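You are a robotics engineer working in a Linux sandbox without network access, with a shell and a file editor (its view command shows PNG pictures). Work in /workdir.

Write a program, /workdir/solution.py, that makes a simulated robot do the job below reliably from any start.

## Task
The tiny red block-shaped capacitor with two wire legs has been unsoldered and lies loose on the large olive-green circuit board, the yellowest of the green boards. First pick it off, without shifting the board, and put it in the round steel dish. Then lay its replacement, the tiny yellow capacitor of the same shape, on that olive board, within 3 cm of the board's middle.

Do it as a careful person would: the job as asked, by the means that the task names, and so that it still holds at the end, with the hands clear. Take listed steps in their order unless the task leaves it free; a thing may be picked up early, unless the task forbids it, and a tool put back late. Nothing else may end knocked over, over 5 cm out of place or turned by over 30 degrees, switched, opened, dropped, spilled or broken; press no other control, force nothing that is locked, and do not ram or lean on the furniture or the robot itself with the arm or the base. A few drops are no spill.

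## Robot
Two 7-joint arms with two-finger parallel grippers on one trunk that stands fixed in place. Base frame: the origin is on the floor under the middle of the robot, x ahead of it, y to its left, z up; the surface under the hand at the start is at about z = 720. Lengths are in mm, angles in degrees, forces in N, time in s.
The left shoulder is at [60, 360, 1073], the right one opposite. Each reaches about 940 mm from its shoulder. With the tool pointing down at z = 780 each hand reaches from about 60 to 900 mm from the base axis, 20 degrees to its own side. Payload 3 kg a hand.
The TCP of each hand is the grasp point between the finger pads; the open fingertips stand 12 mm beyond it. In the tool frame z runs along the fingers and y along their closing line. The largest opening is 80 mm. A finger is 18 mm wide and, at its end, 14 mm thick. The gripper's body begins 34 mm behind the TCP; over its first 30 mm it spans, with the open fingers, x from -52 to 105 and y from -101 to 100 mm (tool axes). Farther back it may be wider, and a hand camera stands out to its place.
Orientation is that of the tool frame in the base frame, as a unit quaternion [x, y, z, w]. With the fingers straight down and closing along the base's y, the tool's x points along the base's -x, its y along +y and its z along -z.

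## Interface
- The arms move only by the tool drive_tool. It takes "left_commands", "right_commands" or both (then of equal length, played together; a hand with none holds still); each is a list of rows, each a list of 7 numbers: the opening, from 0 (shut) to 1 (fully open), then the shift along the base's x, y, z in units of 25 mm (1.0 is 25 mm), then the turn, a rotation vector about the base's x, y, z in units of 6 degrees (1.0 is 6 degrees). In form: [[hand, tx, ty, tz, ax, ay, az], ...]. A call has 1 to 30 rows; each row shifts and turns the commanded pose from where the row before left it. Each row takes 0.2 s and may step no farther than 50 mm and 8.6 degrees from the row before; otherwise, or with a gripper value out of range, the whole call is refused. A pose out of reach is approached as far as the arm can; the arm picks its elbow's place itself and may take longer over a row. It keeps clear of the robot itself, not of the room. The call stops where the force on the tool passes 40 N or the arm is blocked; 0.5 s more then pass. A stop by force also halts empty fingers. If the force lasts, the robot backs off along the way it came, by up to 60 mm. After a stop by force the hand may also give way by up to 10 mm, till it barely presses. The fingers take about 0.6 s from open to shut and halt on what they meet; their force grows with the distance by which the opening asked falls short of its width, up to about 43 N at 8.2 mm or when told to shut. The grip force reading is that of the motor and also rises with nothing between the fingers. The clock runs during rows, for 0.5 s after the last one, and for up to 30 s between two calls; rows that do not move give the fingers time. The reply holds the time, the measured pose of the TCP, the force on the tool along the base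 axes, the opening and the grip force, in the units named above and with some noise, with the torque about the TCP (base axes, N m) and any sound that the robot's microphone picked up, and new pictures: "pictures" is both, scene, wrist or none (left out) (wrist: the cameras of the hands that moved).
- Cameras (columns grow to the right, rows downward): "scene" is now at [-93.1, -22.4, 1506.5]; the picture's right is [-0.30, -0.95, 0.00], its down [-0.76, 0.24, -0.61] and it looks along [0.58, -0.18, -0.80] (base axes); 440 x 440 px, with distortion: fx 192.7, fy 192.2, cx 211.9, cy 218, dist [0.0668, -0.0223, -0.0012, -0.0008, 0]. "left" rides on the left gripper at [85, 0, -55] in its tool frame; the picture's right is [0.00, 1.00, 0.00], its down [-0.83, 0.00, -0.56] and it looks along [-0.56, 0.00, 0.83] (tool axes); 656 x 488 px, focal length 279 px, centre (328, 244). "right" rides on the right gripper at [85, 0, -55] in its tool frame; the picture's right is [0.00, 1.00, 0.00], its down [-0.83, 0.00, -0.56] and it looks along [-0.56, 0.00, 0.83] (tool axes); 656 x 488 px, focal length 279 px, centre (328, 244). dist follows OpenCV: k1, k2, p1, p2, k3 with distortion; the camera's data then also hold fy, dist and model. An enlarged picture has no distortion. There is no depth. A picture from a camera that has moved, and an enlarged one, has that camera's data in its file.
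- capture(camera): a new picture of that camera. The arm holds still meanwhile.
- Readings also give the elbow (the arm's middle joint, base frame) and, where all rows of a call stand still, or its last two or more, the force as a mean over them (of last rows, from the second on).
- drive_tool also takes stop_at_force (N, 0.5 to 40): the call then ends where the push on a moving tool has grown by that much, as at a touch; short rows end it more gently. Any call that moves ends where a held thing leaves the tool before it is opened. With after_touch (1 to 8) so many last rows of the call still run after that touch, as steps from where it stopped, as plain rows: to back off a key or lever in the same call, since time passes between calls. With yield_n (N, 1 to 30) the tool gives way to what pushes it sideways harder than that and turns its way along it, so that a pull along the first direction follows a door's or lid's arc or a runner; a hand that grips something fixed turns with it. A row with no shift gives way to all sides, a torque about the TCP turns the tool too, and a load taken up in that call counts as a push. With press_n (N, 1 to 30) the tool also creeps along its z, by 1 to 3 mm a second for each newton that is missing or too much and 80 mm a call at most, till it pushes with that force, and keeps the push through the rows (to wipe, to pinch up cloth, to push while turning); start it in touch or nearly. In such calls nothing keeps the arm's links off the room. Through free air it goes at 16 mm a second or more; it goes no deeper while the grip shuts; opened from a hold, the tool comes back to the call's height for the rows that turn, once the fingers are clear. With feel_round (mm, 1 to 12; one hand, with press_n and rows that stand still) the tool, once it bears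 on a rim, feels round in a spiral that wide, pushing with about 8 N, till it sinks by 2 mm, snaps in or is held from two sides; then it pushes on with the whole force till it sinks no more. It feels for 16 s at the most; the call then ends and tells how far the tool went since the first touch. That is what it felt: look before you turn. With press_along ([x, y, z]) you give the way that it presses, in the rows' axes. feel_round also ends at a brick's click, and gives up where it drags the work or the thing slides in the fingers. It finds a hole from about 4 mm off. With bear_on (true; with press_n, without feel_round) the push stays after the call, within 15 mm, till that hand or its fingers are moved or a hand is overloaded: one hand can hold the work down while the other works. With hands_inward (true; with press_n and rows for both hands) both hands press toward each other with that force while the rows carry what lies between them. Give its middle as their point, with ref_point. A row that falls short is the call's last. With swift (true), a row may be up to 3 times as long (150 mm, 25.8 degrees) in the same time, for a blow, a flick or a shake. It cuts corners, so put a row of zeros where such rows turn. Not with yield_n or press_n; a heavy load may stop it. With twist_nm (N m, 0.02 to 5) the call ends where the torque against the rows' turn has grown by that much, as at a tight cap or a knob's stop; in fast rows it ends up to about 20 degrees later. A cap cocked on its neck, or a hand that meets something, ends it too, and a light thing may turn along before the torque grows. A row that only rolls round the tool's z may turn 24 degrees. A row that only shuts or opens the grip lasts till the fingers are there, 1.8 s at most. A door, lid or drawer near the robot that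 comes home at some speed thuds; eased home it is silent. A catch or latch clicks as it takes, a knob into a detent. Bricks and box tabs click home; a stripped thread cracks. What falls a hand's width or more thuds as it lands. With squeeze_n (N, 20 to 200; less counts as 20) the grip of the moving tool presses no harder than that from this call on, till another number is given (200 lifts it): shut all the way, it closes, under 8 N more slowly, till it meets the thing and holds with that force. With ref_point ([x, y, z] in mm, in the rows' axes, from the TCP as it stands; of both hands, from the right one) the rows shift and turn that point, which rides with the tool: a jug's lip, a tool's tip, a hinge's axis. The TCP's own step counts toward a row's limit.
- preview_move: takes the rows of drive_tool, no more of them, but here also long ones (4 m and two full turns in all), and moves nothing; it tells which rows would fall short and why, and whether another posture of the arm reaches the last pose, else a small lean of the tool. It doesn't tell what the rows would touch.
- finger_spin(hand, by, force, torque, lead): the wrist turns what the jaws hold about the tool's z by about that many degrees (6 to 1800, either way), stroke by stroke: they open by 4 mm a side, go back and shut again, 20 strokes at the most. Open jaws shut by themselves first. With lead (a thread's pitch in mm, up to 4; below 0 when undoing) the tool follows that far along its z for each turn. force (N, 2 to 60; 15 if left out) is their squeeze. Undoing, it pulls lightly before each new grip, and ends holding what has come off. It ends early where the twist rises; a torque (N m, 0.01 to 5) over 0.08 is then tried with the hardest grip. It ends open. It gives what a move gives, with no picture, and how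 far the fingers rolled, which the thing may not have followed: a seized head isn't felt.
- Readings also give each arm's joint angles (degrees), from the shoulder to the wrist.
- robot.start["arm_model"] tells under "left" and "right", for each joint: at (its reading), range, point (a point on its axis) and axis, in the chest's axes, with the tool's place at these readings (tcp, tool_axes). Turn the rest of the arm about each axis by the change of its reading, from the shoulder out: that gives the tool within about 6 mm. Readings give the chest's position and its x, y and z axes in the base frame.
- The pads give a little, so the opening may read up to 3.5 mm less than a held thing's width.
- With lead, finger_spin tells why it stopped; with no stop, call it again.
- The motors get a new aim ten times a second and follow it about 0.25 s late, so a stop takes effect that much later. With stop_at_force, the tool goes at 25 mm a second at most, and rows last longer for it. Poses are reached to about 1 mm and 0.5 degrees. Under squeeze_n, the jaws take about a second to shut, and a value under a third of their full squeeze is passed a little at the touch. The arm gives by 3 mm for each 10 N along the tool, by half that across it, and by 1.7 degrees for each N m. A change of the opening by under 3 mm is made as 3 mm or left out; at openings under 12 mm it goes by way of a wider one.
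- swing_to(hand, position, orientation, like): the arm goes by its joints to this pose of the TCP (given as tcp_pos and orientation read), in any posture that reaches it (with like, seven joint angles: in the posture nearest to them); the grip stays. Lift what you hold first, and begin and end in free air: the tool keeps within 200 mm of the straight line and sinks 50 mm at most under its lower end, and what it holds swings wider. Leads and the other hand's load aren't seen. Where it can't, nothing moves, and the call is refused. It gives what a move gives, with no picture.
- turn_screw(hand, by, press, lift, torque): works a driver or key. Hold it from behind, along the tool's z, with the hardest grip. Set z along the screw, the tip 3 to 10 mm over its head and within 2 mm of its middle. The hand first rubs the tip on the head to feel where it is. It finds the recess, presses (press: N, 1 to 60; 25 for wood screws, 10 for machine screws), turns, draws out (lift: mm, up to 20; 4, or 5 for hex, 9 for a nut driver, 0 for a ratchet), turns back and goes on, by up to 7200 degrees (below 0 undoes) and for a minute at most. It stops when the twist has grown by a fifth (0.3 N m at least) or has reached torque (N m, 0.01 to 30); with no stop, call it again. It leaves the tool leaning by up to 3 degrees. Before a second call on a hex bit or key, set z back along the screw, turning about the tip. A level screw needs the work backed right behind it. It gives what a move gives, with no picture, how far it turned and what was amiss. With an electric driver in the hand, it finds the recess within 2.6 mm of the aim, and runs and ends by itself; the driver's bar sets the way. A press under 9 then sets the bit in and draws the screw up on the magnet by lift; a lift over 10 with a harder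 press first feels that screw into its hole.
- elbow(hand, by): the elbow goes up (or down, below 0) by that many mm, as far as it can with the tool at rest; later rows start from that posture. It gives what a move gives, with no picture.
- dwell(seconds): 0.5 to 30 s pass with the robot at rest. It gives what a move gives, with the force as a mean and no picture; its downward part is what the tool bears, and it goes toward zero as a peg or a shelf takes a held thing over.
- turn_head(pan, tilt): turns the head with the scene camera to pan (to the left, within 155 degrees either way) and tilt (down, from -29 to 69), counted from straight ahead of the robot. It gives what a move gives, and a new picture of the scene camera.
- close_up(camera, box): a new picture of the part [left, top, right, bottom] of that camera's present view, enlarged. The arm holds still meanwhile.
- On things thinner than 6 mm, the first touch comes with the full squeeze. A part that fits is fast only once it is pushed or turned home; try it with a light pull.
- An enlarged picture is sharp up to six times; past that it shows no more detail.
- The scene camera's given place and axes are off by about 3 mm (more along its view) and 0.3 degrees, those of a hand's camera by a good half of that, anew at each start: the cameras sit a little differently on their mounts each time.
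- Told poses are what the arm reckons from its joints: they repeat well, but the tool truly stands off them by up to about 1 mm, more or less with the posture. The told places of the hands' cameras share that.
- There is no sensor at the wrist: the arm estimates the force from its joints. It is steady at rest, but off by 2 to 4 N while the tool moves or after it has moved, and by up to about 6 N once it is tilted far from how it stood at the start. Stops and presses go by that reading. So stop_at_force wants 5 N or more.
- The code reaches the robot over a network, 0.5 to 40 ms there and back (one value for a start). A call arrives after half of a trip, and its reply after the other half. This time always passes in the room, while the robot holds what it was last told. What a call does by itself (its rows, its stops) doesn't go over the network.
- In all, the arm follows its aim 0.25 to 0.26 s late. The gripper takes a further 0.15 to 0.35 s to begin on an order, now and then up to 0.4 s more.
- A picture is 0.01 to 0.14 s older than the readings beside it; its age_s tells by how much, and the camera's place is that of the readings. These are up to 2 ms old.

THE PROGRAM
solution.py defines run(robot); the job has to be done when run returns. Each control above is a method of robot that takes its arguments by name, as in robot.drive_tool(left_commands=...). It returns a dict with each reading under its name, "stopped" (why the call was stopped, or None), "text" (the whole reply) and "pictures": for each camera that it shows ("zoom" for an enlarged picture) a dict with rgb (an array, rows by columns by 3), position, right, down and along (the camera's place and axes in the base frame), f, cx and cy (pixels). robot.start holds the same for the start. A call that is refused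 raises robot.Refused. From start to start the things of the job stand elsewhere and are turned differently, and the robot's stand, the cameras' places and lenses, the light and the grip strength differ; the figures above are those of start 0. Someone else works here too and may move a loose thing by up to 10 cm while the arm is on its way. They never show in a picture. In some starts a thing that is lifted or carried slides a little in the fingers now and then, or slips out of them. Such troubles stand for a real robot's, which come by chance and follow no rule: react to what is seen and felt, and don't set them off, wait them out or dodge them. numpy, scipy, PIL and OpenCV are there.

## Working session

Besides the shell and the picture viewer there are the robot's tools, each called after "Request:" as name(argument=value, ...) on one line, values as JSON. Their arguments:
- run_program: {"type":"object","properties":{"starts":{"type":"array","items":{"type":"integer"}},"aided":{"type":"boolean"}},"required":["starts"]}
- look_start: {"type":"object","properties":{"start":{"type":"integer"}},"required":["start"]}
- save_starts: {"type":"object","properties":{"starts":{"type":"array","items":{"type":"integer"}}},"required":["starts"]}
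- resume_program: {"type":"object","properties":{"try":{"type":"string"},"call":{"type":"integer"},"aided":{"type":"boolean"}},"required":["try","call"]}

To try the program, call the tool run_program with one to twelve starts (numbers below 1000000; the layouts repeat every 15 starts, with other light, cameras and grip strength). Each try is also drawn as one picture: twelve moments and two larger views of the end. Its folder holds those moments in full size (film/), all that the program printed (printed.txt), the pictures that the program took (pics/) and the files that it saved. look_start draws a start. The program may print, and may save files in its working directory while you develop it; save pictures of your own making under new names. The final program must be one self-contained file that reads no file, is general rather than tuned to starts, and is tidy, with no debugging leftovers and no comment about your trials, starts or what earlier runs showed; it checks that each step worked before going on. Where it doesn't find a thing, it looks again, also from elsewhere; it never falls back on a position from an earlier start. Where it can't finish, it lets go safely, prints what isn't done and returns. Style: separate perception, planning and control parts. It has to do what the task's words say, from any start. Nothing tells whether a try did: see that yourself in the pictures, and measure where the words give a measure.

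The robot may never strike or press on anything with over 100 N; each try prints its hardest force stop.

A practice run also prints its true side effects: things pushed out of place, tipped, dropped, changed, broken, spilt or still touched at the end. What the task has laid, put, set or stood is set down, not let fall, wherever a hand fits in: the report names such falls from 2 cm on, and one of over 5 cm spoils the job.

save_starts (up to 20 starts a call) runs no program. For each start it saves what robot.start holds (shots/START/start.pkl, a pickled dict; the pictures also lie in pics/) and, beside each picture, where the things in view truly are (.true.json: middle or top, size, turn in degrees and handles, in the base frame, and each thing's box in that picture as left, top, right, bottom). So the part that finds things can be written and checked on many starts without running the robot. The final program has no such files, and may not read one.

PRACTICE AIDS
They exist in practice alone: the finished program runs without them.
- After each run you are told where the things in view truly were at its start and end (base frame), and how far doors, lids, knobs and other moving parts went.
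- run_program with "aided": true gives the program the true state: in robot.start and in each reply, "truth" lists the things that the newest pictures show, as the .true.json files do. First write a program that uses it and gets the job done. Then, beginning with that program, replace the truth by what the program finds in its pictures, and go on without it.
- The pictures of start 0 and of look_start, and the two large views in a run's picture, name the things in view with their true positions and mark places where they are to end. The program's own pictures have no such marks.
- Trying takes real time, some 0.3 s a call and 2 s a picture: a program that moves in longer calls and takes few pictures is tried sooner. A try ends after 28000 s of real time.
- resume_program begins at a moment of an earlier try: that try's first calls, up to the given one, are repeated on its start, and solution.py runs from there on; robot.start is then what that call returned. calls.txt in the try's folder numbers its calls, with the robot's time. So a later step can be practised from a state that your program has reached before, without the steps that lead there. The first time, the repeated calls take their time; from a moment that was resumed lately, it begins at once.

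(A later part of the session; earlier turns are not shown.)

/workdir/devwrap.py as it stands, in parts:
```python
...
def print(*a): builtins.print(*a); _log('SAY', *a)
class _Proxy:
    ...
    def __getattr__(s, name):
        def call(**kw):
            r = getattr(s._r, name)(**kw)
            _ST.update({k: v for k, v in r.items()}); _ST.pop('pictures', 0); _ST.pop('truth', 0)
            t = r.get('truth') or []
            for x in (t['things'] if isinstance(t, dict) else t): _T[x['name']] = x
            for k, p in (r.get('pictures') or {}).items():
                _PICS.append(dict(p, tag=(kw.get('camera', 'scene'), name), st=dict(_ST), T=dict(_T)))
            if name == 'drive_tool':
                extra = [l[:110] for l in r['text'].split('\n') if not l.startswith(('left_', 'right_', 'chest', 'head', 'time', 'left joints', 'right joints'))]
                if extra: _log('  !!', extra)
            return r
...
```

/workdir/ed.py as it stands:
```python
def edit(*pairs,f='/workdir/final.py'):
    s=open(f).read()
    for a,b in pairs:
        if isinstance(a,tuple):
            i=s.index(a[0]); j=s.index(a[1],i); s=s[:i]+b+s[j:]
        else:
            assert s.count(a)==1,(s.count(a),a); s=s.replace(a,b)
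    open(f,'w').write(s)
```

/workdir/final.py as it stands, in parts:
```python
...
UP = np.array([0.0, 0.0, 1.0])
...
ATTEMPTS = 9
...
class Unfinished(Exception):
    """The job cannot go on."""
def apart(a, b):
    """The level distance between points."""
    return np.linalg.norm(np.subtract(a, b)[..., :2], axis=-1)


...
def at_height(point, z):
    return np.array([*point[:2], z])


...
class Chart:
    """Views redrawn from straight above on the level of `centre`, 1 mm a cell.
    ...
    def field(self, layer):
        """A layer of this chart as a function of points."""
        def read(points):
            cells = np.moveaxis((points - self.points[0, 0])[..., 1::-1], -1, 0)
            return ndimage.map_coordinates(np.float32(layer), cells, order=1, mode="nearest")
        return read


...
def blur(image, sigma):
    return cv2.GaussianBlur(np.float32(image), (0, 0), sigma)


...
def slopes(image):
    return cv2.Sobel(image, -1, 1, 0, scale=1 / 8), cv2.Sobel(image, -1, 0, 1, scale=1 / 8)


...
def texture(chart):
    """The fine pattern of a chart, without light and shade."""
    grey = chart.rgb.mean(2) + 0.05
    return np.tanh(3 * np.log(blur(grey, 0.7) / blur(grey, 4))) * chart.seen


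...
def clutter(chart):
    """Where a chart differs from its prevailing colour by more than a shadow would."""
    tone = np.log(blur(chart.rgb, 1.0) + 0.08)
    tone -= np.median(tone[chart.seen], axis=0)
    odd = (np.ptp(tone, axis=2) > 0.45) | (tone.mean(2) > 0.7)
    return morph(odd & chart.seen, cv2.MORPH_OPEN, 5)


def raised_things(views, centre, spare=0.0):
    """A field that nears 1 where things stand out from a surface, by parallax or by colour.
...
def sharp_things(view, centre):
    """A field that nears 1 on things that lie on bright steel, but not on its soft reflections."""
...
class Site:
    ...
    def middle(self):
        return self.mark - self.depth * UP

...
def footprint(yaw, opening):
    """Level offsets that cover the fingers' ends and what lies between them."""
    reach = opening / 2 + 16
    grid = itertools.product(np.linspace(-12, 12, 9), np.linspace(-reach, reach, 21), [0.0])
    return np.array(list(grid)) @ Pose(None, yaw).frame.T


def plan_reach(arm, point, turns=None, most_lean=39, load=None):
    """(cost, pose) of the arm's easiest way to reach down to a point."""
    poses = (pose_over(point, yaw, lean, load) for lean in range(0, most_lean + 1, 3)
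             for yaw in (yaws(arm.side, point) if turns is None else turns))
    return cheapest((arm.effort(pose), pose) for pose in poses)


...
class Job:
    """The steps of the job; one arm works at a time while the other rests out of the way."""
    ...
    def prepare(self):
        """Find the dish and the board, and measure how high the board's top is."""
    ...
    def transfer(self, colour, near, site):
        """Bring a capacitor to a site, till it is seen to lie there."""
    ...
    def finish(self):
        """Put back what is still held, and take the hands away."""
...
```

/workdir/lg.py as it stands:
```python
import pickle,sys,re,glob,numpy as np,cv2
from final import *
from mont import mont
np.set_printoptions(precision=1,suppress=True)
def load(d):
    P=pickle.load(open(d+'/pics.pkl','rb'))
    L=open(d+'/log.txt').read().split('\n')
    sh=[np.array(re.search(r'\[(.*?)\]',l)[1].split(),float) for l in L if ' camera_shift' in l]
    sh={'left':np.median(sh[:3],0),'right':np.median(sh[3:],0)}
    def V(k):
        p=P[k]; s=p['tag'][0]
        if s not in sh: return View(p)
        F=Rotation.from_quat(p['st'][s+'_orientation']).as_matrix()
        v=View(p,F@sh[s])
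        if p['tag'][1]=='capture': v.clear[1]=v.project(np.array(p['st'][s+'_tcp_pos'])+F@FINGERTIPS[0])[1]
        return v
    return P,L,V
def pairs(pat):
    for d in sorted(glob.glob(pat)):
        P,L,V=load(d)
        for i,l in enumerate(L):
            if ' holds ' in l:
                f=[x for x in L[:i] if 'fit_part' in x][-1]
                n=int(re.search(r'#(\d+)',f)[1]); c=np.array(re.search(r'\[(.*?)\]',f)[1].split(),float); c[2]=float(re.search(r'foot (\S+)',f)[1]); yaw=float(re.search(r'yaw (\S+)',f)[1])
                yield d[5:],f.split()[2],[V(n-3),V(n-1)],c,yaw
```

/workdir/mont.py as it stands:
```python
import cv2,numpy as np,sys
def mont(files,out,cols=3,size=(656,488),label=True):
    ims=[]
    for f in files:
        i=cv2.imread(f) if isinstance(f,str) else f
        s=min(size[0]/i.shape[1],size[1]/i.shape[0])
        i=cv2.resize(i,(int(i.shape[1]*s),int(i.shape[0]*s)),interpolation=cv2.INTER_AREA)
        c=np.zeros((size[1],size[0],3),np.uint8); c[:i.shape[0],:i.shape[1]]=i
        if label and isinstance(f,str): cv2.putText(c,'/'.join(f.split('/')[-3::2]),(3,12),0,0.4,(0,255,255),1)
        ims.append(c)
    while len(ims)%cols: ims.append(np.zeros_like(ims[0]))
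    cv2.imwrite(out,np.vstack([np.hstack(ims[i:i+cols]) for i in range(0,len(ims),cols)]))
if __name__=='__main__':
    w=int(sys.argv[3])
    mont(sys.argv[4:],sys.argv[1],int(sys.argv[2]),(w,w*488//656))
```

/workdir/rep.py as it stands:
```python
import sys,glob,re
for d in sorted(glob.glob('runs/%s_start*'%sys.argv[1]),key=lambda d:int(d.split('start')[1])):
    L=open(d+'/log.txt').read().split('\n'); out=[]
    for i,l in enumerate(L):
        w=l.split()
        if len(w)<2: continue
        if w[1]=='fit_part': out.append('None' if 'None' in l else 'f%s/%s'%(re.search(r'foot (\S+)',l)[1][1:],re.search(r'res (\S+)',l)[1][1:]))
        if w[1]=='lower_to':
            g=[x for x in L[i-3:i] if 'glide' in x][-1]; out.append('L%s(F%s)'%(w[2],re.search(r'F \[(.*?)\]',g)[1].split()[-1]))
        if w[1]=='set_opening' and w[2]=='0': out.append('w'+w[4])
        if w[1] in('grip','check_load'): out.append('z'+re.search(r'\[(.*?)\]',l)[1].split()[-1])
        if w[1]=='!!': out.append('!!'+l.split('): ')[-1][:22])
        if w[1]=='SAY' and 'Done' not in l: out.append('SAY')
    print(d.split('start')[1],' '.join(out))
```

View /workdir/my/a.png

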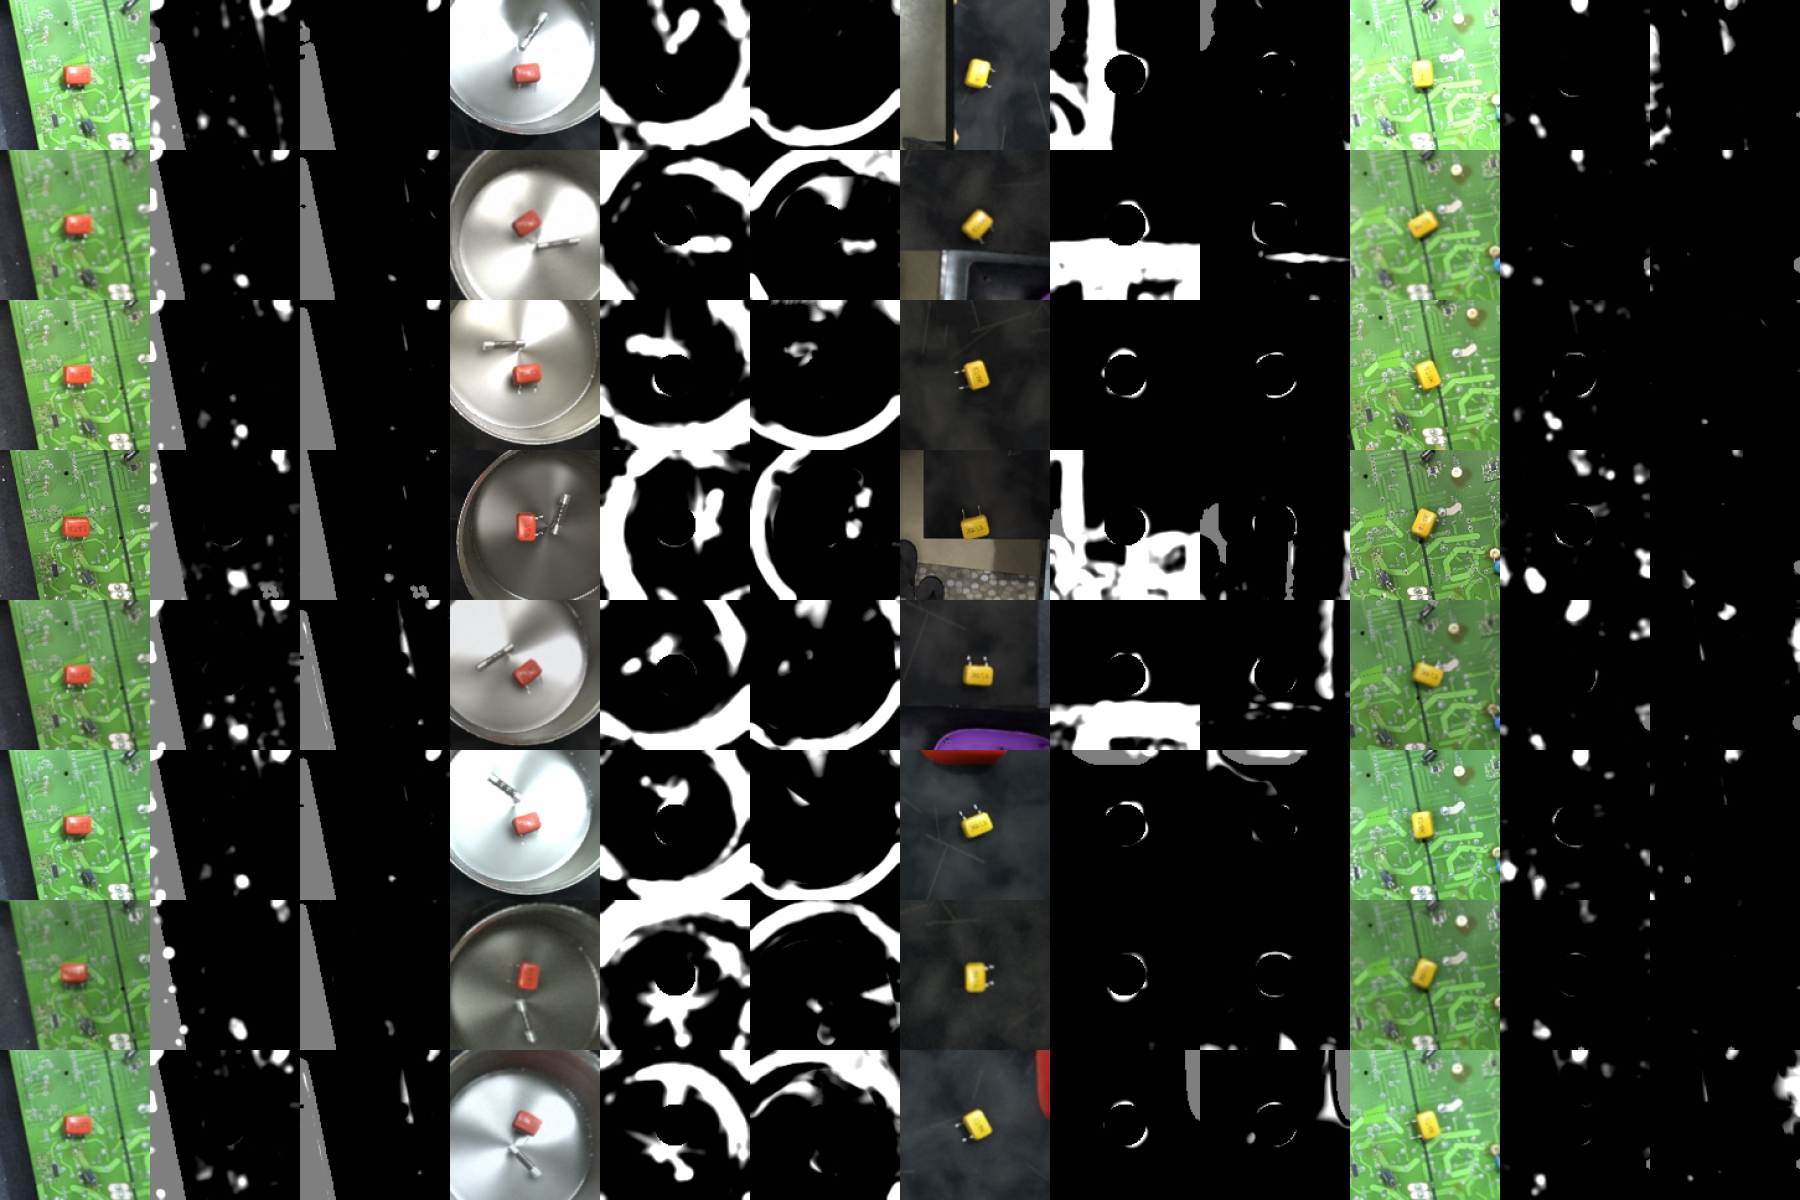

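```bash
cd /workdir && cat > t21.py <<'E'
from lg import *
import time
def raised2(views, centre, spare=0.0):
    def likeness(height):
        a, b = (np.dstack(slopes(np.log(blur(Chart([view], centre + height * UP, 60).rgb, 0.8) + 0.08))) for view in views)
        return blur((2 * a * b).sum(2), 2.5) / (blur((a * a + b * b).sum(2), 2.5) + 0.01)
    a, b = (Chart([view], centre, 60) for view in views)
    off_level = (15 * blur((texture(a) - texture(b)) ** 2, 2.5) - 0.5).clip(0, 1)
    above = (4 * np.max([likeness(h) for h in np.arange(6, 46, 2.0)], 0) - 1.4).clip(0, 1)
    layer = np.maximum(off_level * above, 0.5 * (clutter(a) & clutter(b)))
    return a.field(layer * (apart(a.points, centre) >= spare))
ims=[]
for d,col,vs,c,yaw in pairs('runs/008*'):
    t=time.time(); c1=raised_things(vs,c,17); c2=raised2(vs,c,19); t=time.time()-t
    print(d,col,c,*['ends %.0f across %.0f'%(400*cr(c+footprint(yaw-90,32)).mean(),400*cr(c+footprint(yaw,26)).mean()) for cr in (c2,)],round(t,2))
    A,B=(Chart([v],c,60) for v in vs)
    im=np.hstack([A.rgb,np.dstack([c1(A.points)]*3),np.dstack([c2(A.points)]*3)]); im=np.uint8(255*im[...,::-1].clip(0,1)).copy(); ims.append(im)
mont(ims,'my/a.png',4,(390,130))
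E
python t21.py
```

```text
008_start0 red [761.7  41.7 756.5] ends 0 across 0 0.18
008_start0 red [ 341.  -283.4  734.1] ends 0 across 1 0.16
008_start0 yellow [281.2  78.5 720. ] ends 1 across 0 0.16
008_start0 yellow [802.4  41.7 755.6] ends 0 across 0 0.15
008_start16 red [762.8  -8.7 754.4] ends 0 across 0 0.15
008_start16 red [ 377.1 -346.5  733.9] ends 0 across 40 0.17
008_start16 yellow [390.9 179.1 720. ] ends 10 across 17 0.17
008_start16 yellow [804.4  -9.5 755. ] ends 0 across 0 0.15
008_start17 red [713.1  41.9 755.7] ends 0 across 0 0.16
008_start17 red [340.2  21.7 734.6] ends 0 across 34 0.16
008_start17 yellow [292.5 179.1 719.8] ends 0 across 0 0.2
008_start17 yellow [741.9  46.5 756.2] ends 0 across 0 0.17
008_start18 red [762.8 -10.3 757.4] ends 0 across 0 0.16
008_start18 red [ 400.6 -155.2  735.2] ends 0 across 50 0.15
008_start18 yellow [308.2 186.9 720.4] ends 11 across 28 0.16
008_start18 yellow [804.8 -10.9 755.6] ends 0 across 0 0.16
008_start19 red [711.6  41.6 756.2] ends 0 across 0 0.16
008_start19 red [ 359.9 -331.8  735. ] ends 0 across 15 0.16
008_start19 yellow [548.  224.9 720. ] ends 0 across 31 0.16
008_start19 yellow [755.4  33.8 756. ] ends 0 across 0 0.15
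008_start20 red [762.5  -8.6 755.9] ends 0 across 0 0.15
008_start20 red [ 393.1 -301.7  736. ] ends 0 across 12 0.15
008_start20 yellow [582.4 108.  720.9] ends 0 across 0 0.17
008_start20 yellow [802.1 -10.  755.8] ends 0 across 0 0.18
008_start21 red [812.9  -9.1 755.2] ends 0 across 0 0.16
008_start21 red [ 426.  -408.1  734.4] ends 34 across 0 0.16
008_start21 yellow [476.3 135.3 719.7] ends 0 across 0 0.17
008_start21 yellow [850.7 -10.4 755.5] ends 0 across 0 0.16
008_start22 red [762.8  92.1 755.8] ends 0 across 0 0.16
008_start22 red [ 379.3 -237.3  734.2] ends 1 across 23 0.16
008_start22 yellow [480.9 153.4 720.2] ends 0 across 0 0.15
008_start22 yellow [803.5  92.4 756.1] ends 0 across 0 0.34
```

View /workdir/my/a.png

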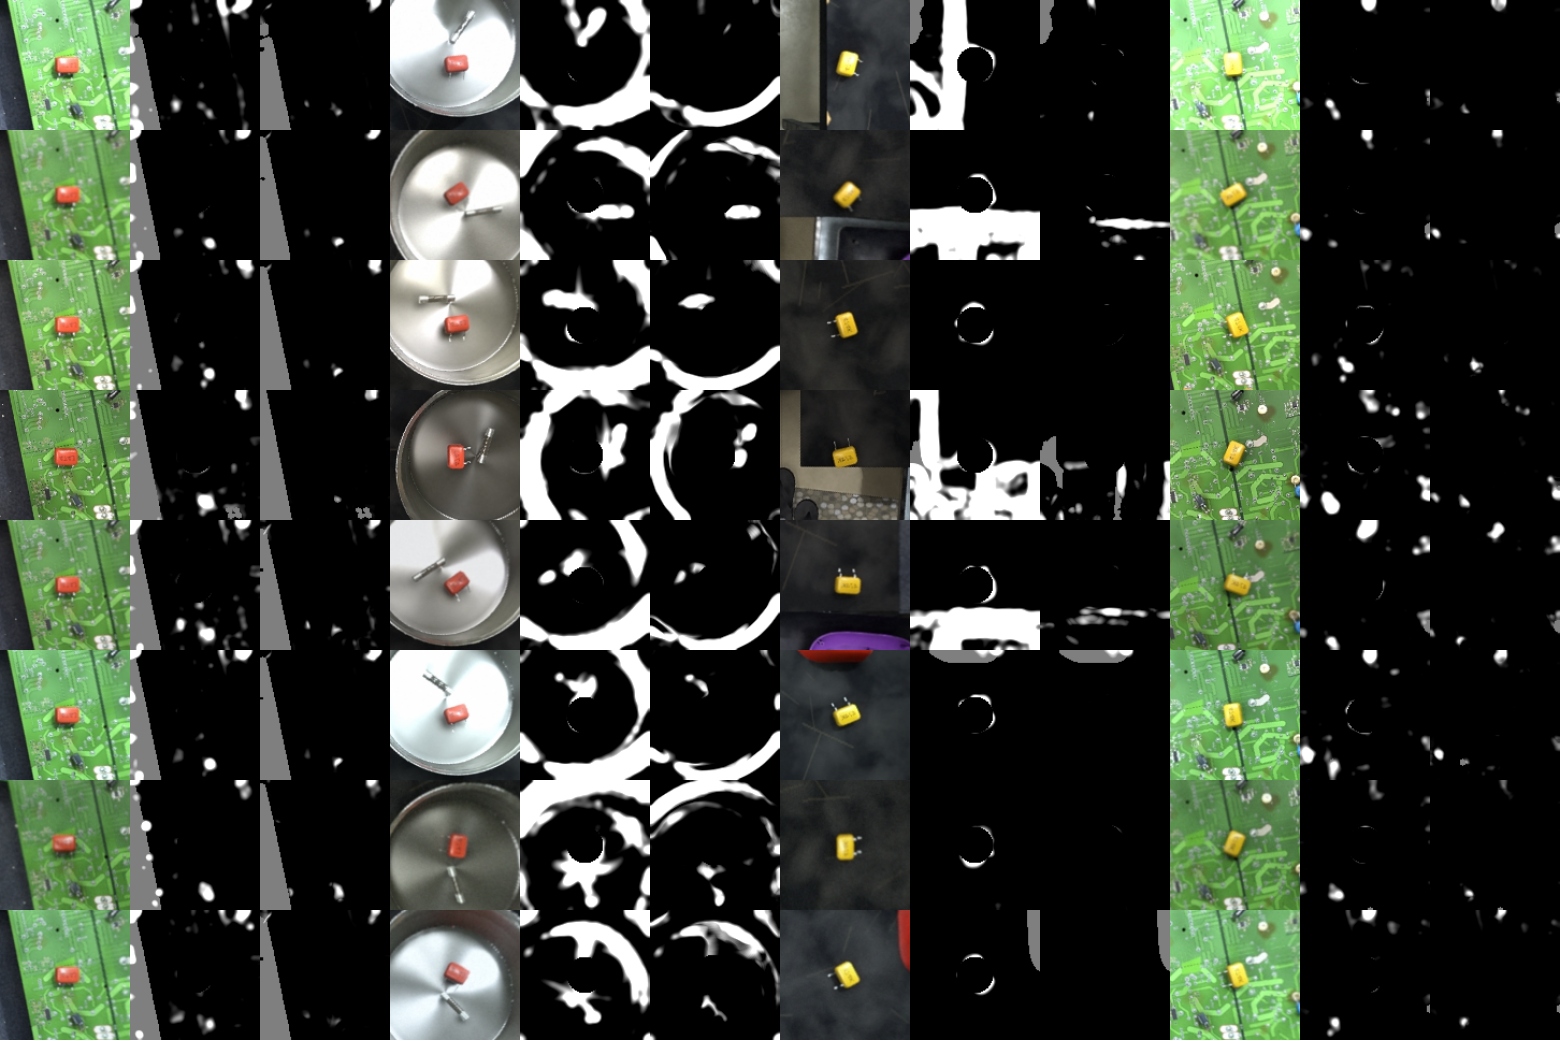

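```bash
cd /workdir && cat > e1.py <<'E'
from ed import edit
edit((('def raised_things(','def sharp_things('),'''def likeness(views, centre):
    """For each cell round `centre`, how well the edges in two views agree on that level."""
    a, b = (np.dstack(slopes(np.log(blur(Chart([view], centre, 60).rgb, 0.8) + 0.08)))
            for view in views)
    return blur((2 * a * b).sum(2), 2.5) / (blur((a * a + b * b).sum(2), 2.5) + 0.01)


def raised_things(views, centre, spare=0.0):
    """A field that nears 1 where things stand out from a surface, by parallax or by colour.

    What lies within `spare` of the centre doesn't count.
    """
    a, b = (Chart([view], centre, 60) for view in views)
    off_level = (15 * blur((texture(a) - texture(b)) ** 2, 2.5) - 0.5).clip(0, 1)
    higher = np.max([likeness(views, centre + height * UP) for height in range(6, 46, 2)], axis=0)
    layer = np.maximum(off_level * (4 * higher - 1.4).clip(0, 1), 0.5 * (clutter(a) & clutter(b)))
    return a.field(layer * (apart(a.points, centre) >= spare))


'''),
('spare=17','spare=19'),
('(0, 25, 10)[PART','(0, 40, 10)[PART'),
('''        for _ in range(4):
            beyond = replace(arm.load, centre=arm.load.centre + [15, 0, 0]) if site.depth else arm.load
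            cost, goal = plan_reach(arm, at_height(site.mark, height), None, site.most_lean, beyond)
''','''        for _ in range(4):
            cost, goal = plan_hover(arm, site, height)
'''),
('''def plan_release(arm''','''def plan_hover(arm, site, height):
    """(cost, pose) that holds the load over a site; at a hollow one, so that the camera sees in."""
    aim = replace(arm.load, centre=arm.load.centre + [15 if site.depth else 0, 0, 0])
    return plan_reach(arm, at_height(site.mark, height), None, site.most_lean, aim)


def plan_release(arm'''),
('''        raise Unfinished(f"the {colour} capacitor was not seen in its place after {ATTEMPTS} attempts")
''','''        raise Unfinished(f"{ATTEMPTS} attempts did not bring the {colour} capacitor to its place")
'''),
(('def run(robot):','    job.finish()'),'''def run(robot):
    job = Job(robot)
    troubles = (Setback, Unfinished, robot.Refused)
    to_do = ["the red capacitor into the dish", "the yellow capacitor onto the board"]
    try:
        job.prepare()
        board_at_first = job.board.middle
        job.transfer("red", board_at_first + 5 * UP, job.dish)
        to_do.pop(0)
        job.transfer("yellow", None, job.board)
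        print("Done: the red capacitor lies in the dish, the yellow one on the board's middle.")
        if apart(job.board.middle, board_at_first) > 6:
            print("But the board no longer lies where it did.")
    except troubles as trouble:
        print(f"Not done: {' and '.join(to_do)} ({trouble}).")
    try:
    '''),
('''        job.finish()''','''        job.finish()
    except troubles as trouble:
        print(f"Not done: taking the hands away ({trouble}).")'''),
)
E
python e1.py && tail -25 final.py && awk 'length>100' final.py; cat final.py devwrap.py > solution.py
sed -i "s/if w\[1\]=='!!':/if w[1]=='!!' and 'stopped' in l:/" rep.py
sed -i "s/l.startswith(('left_',/l.startswith(('stops so far', 'left_',/" devwrap.py; cat final.py devwrap.py > solution.py
```

```text
            self.arm.travel(self.arm.taken_at.shifted([0, 0, -45]))
            self.arm.lower_to(self.arm.taken_at.raised(2))
            self.arm.let_go()
        self.arm.park()


def run(robot):
    job = Job(robot)
    troubles = (Setback, Unfinished, robot.Refused)
    to_do = ["the red capacitor into the dish", "the yellow capacitor onto the board"]
    try:
        job.prepare()
        board_at_first = job.board.middle
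        job.transfer("red", board_at_first + 5 * UP, job.dish)
        to_do.pop(0)
        job.transfer("yellow", None, job.board)
        print("Done: the red capacitor lies in the dish, the yellow one on the board's middle.")
        if apart(job.board.middle, board_at_first) > 6:
            print("But the board no longer lies where it did.")
    except troubles as trouble:
        print(f"Not done: {' and '.join(to_do)} ({trouble}).")
    try:
        job.finish()
    except troubles as trouble:
        print(f"Not done: taking the hands away ({trouble}).")
```

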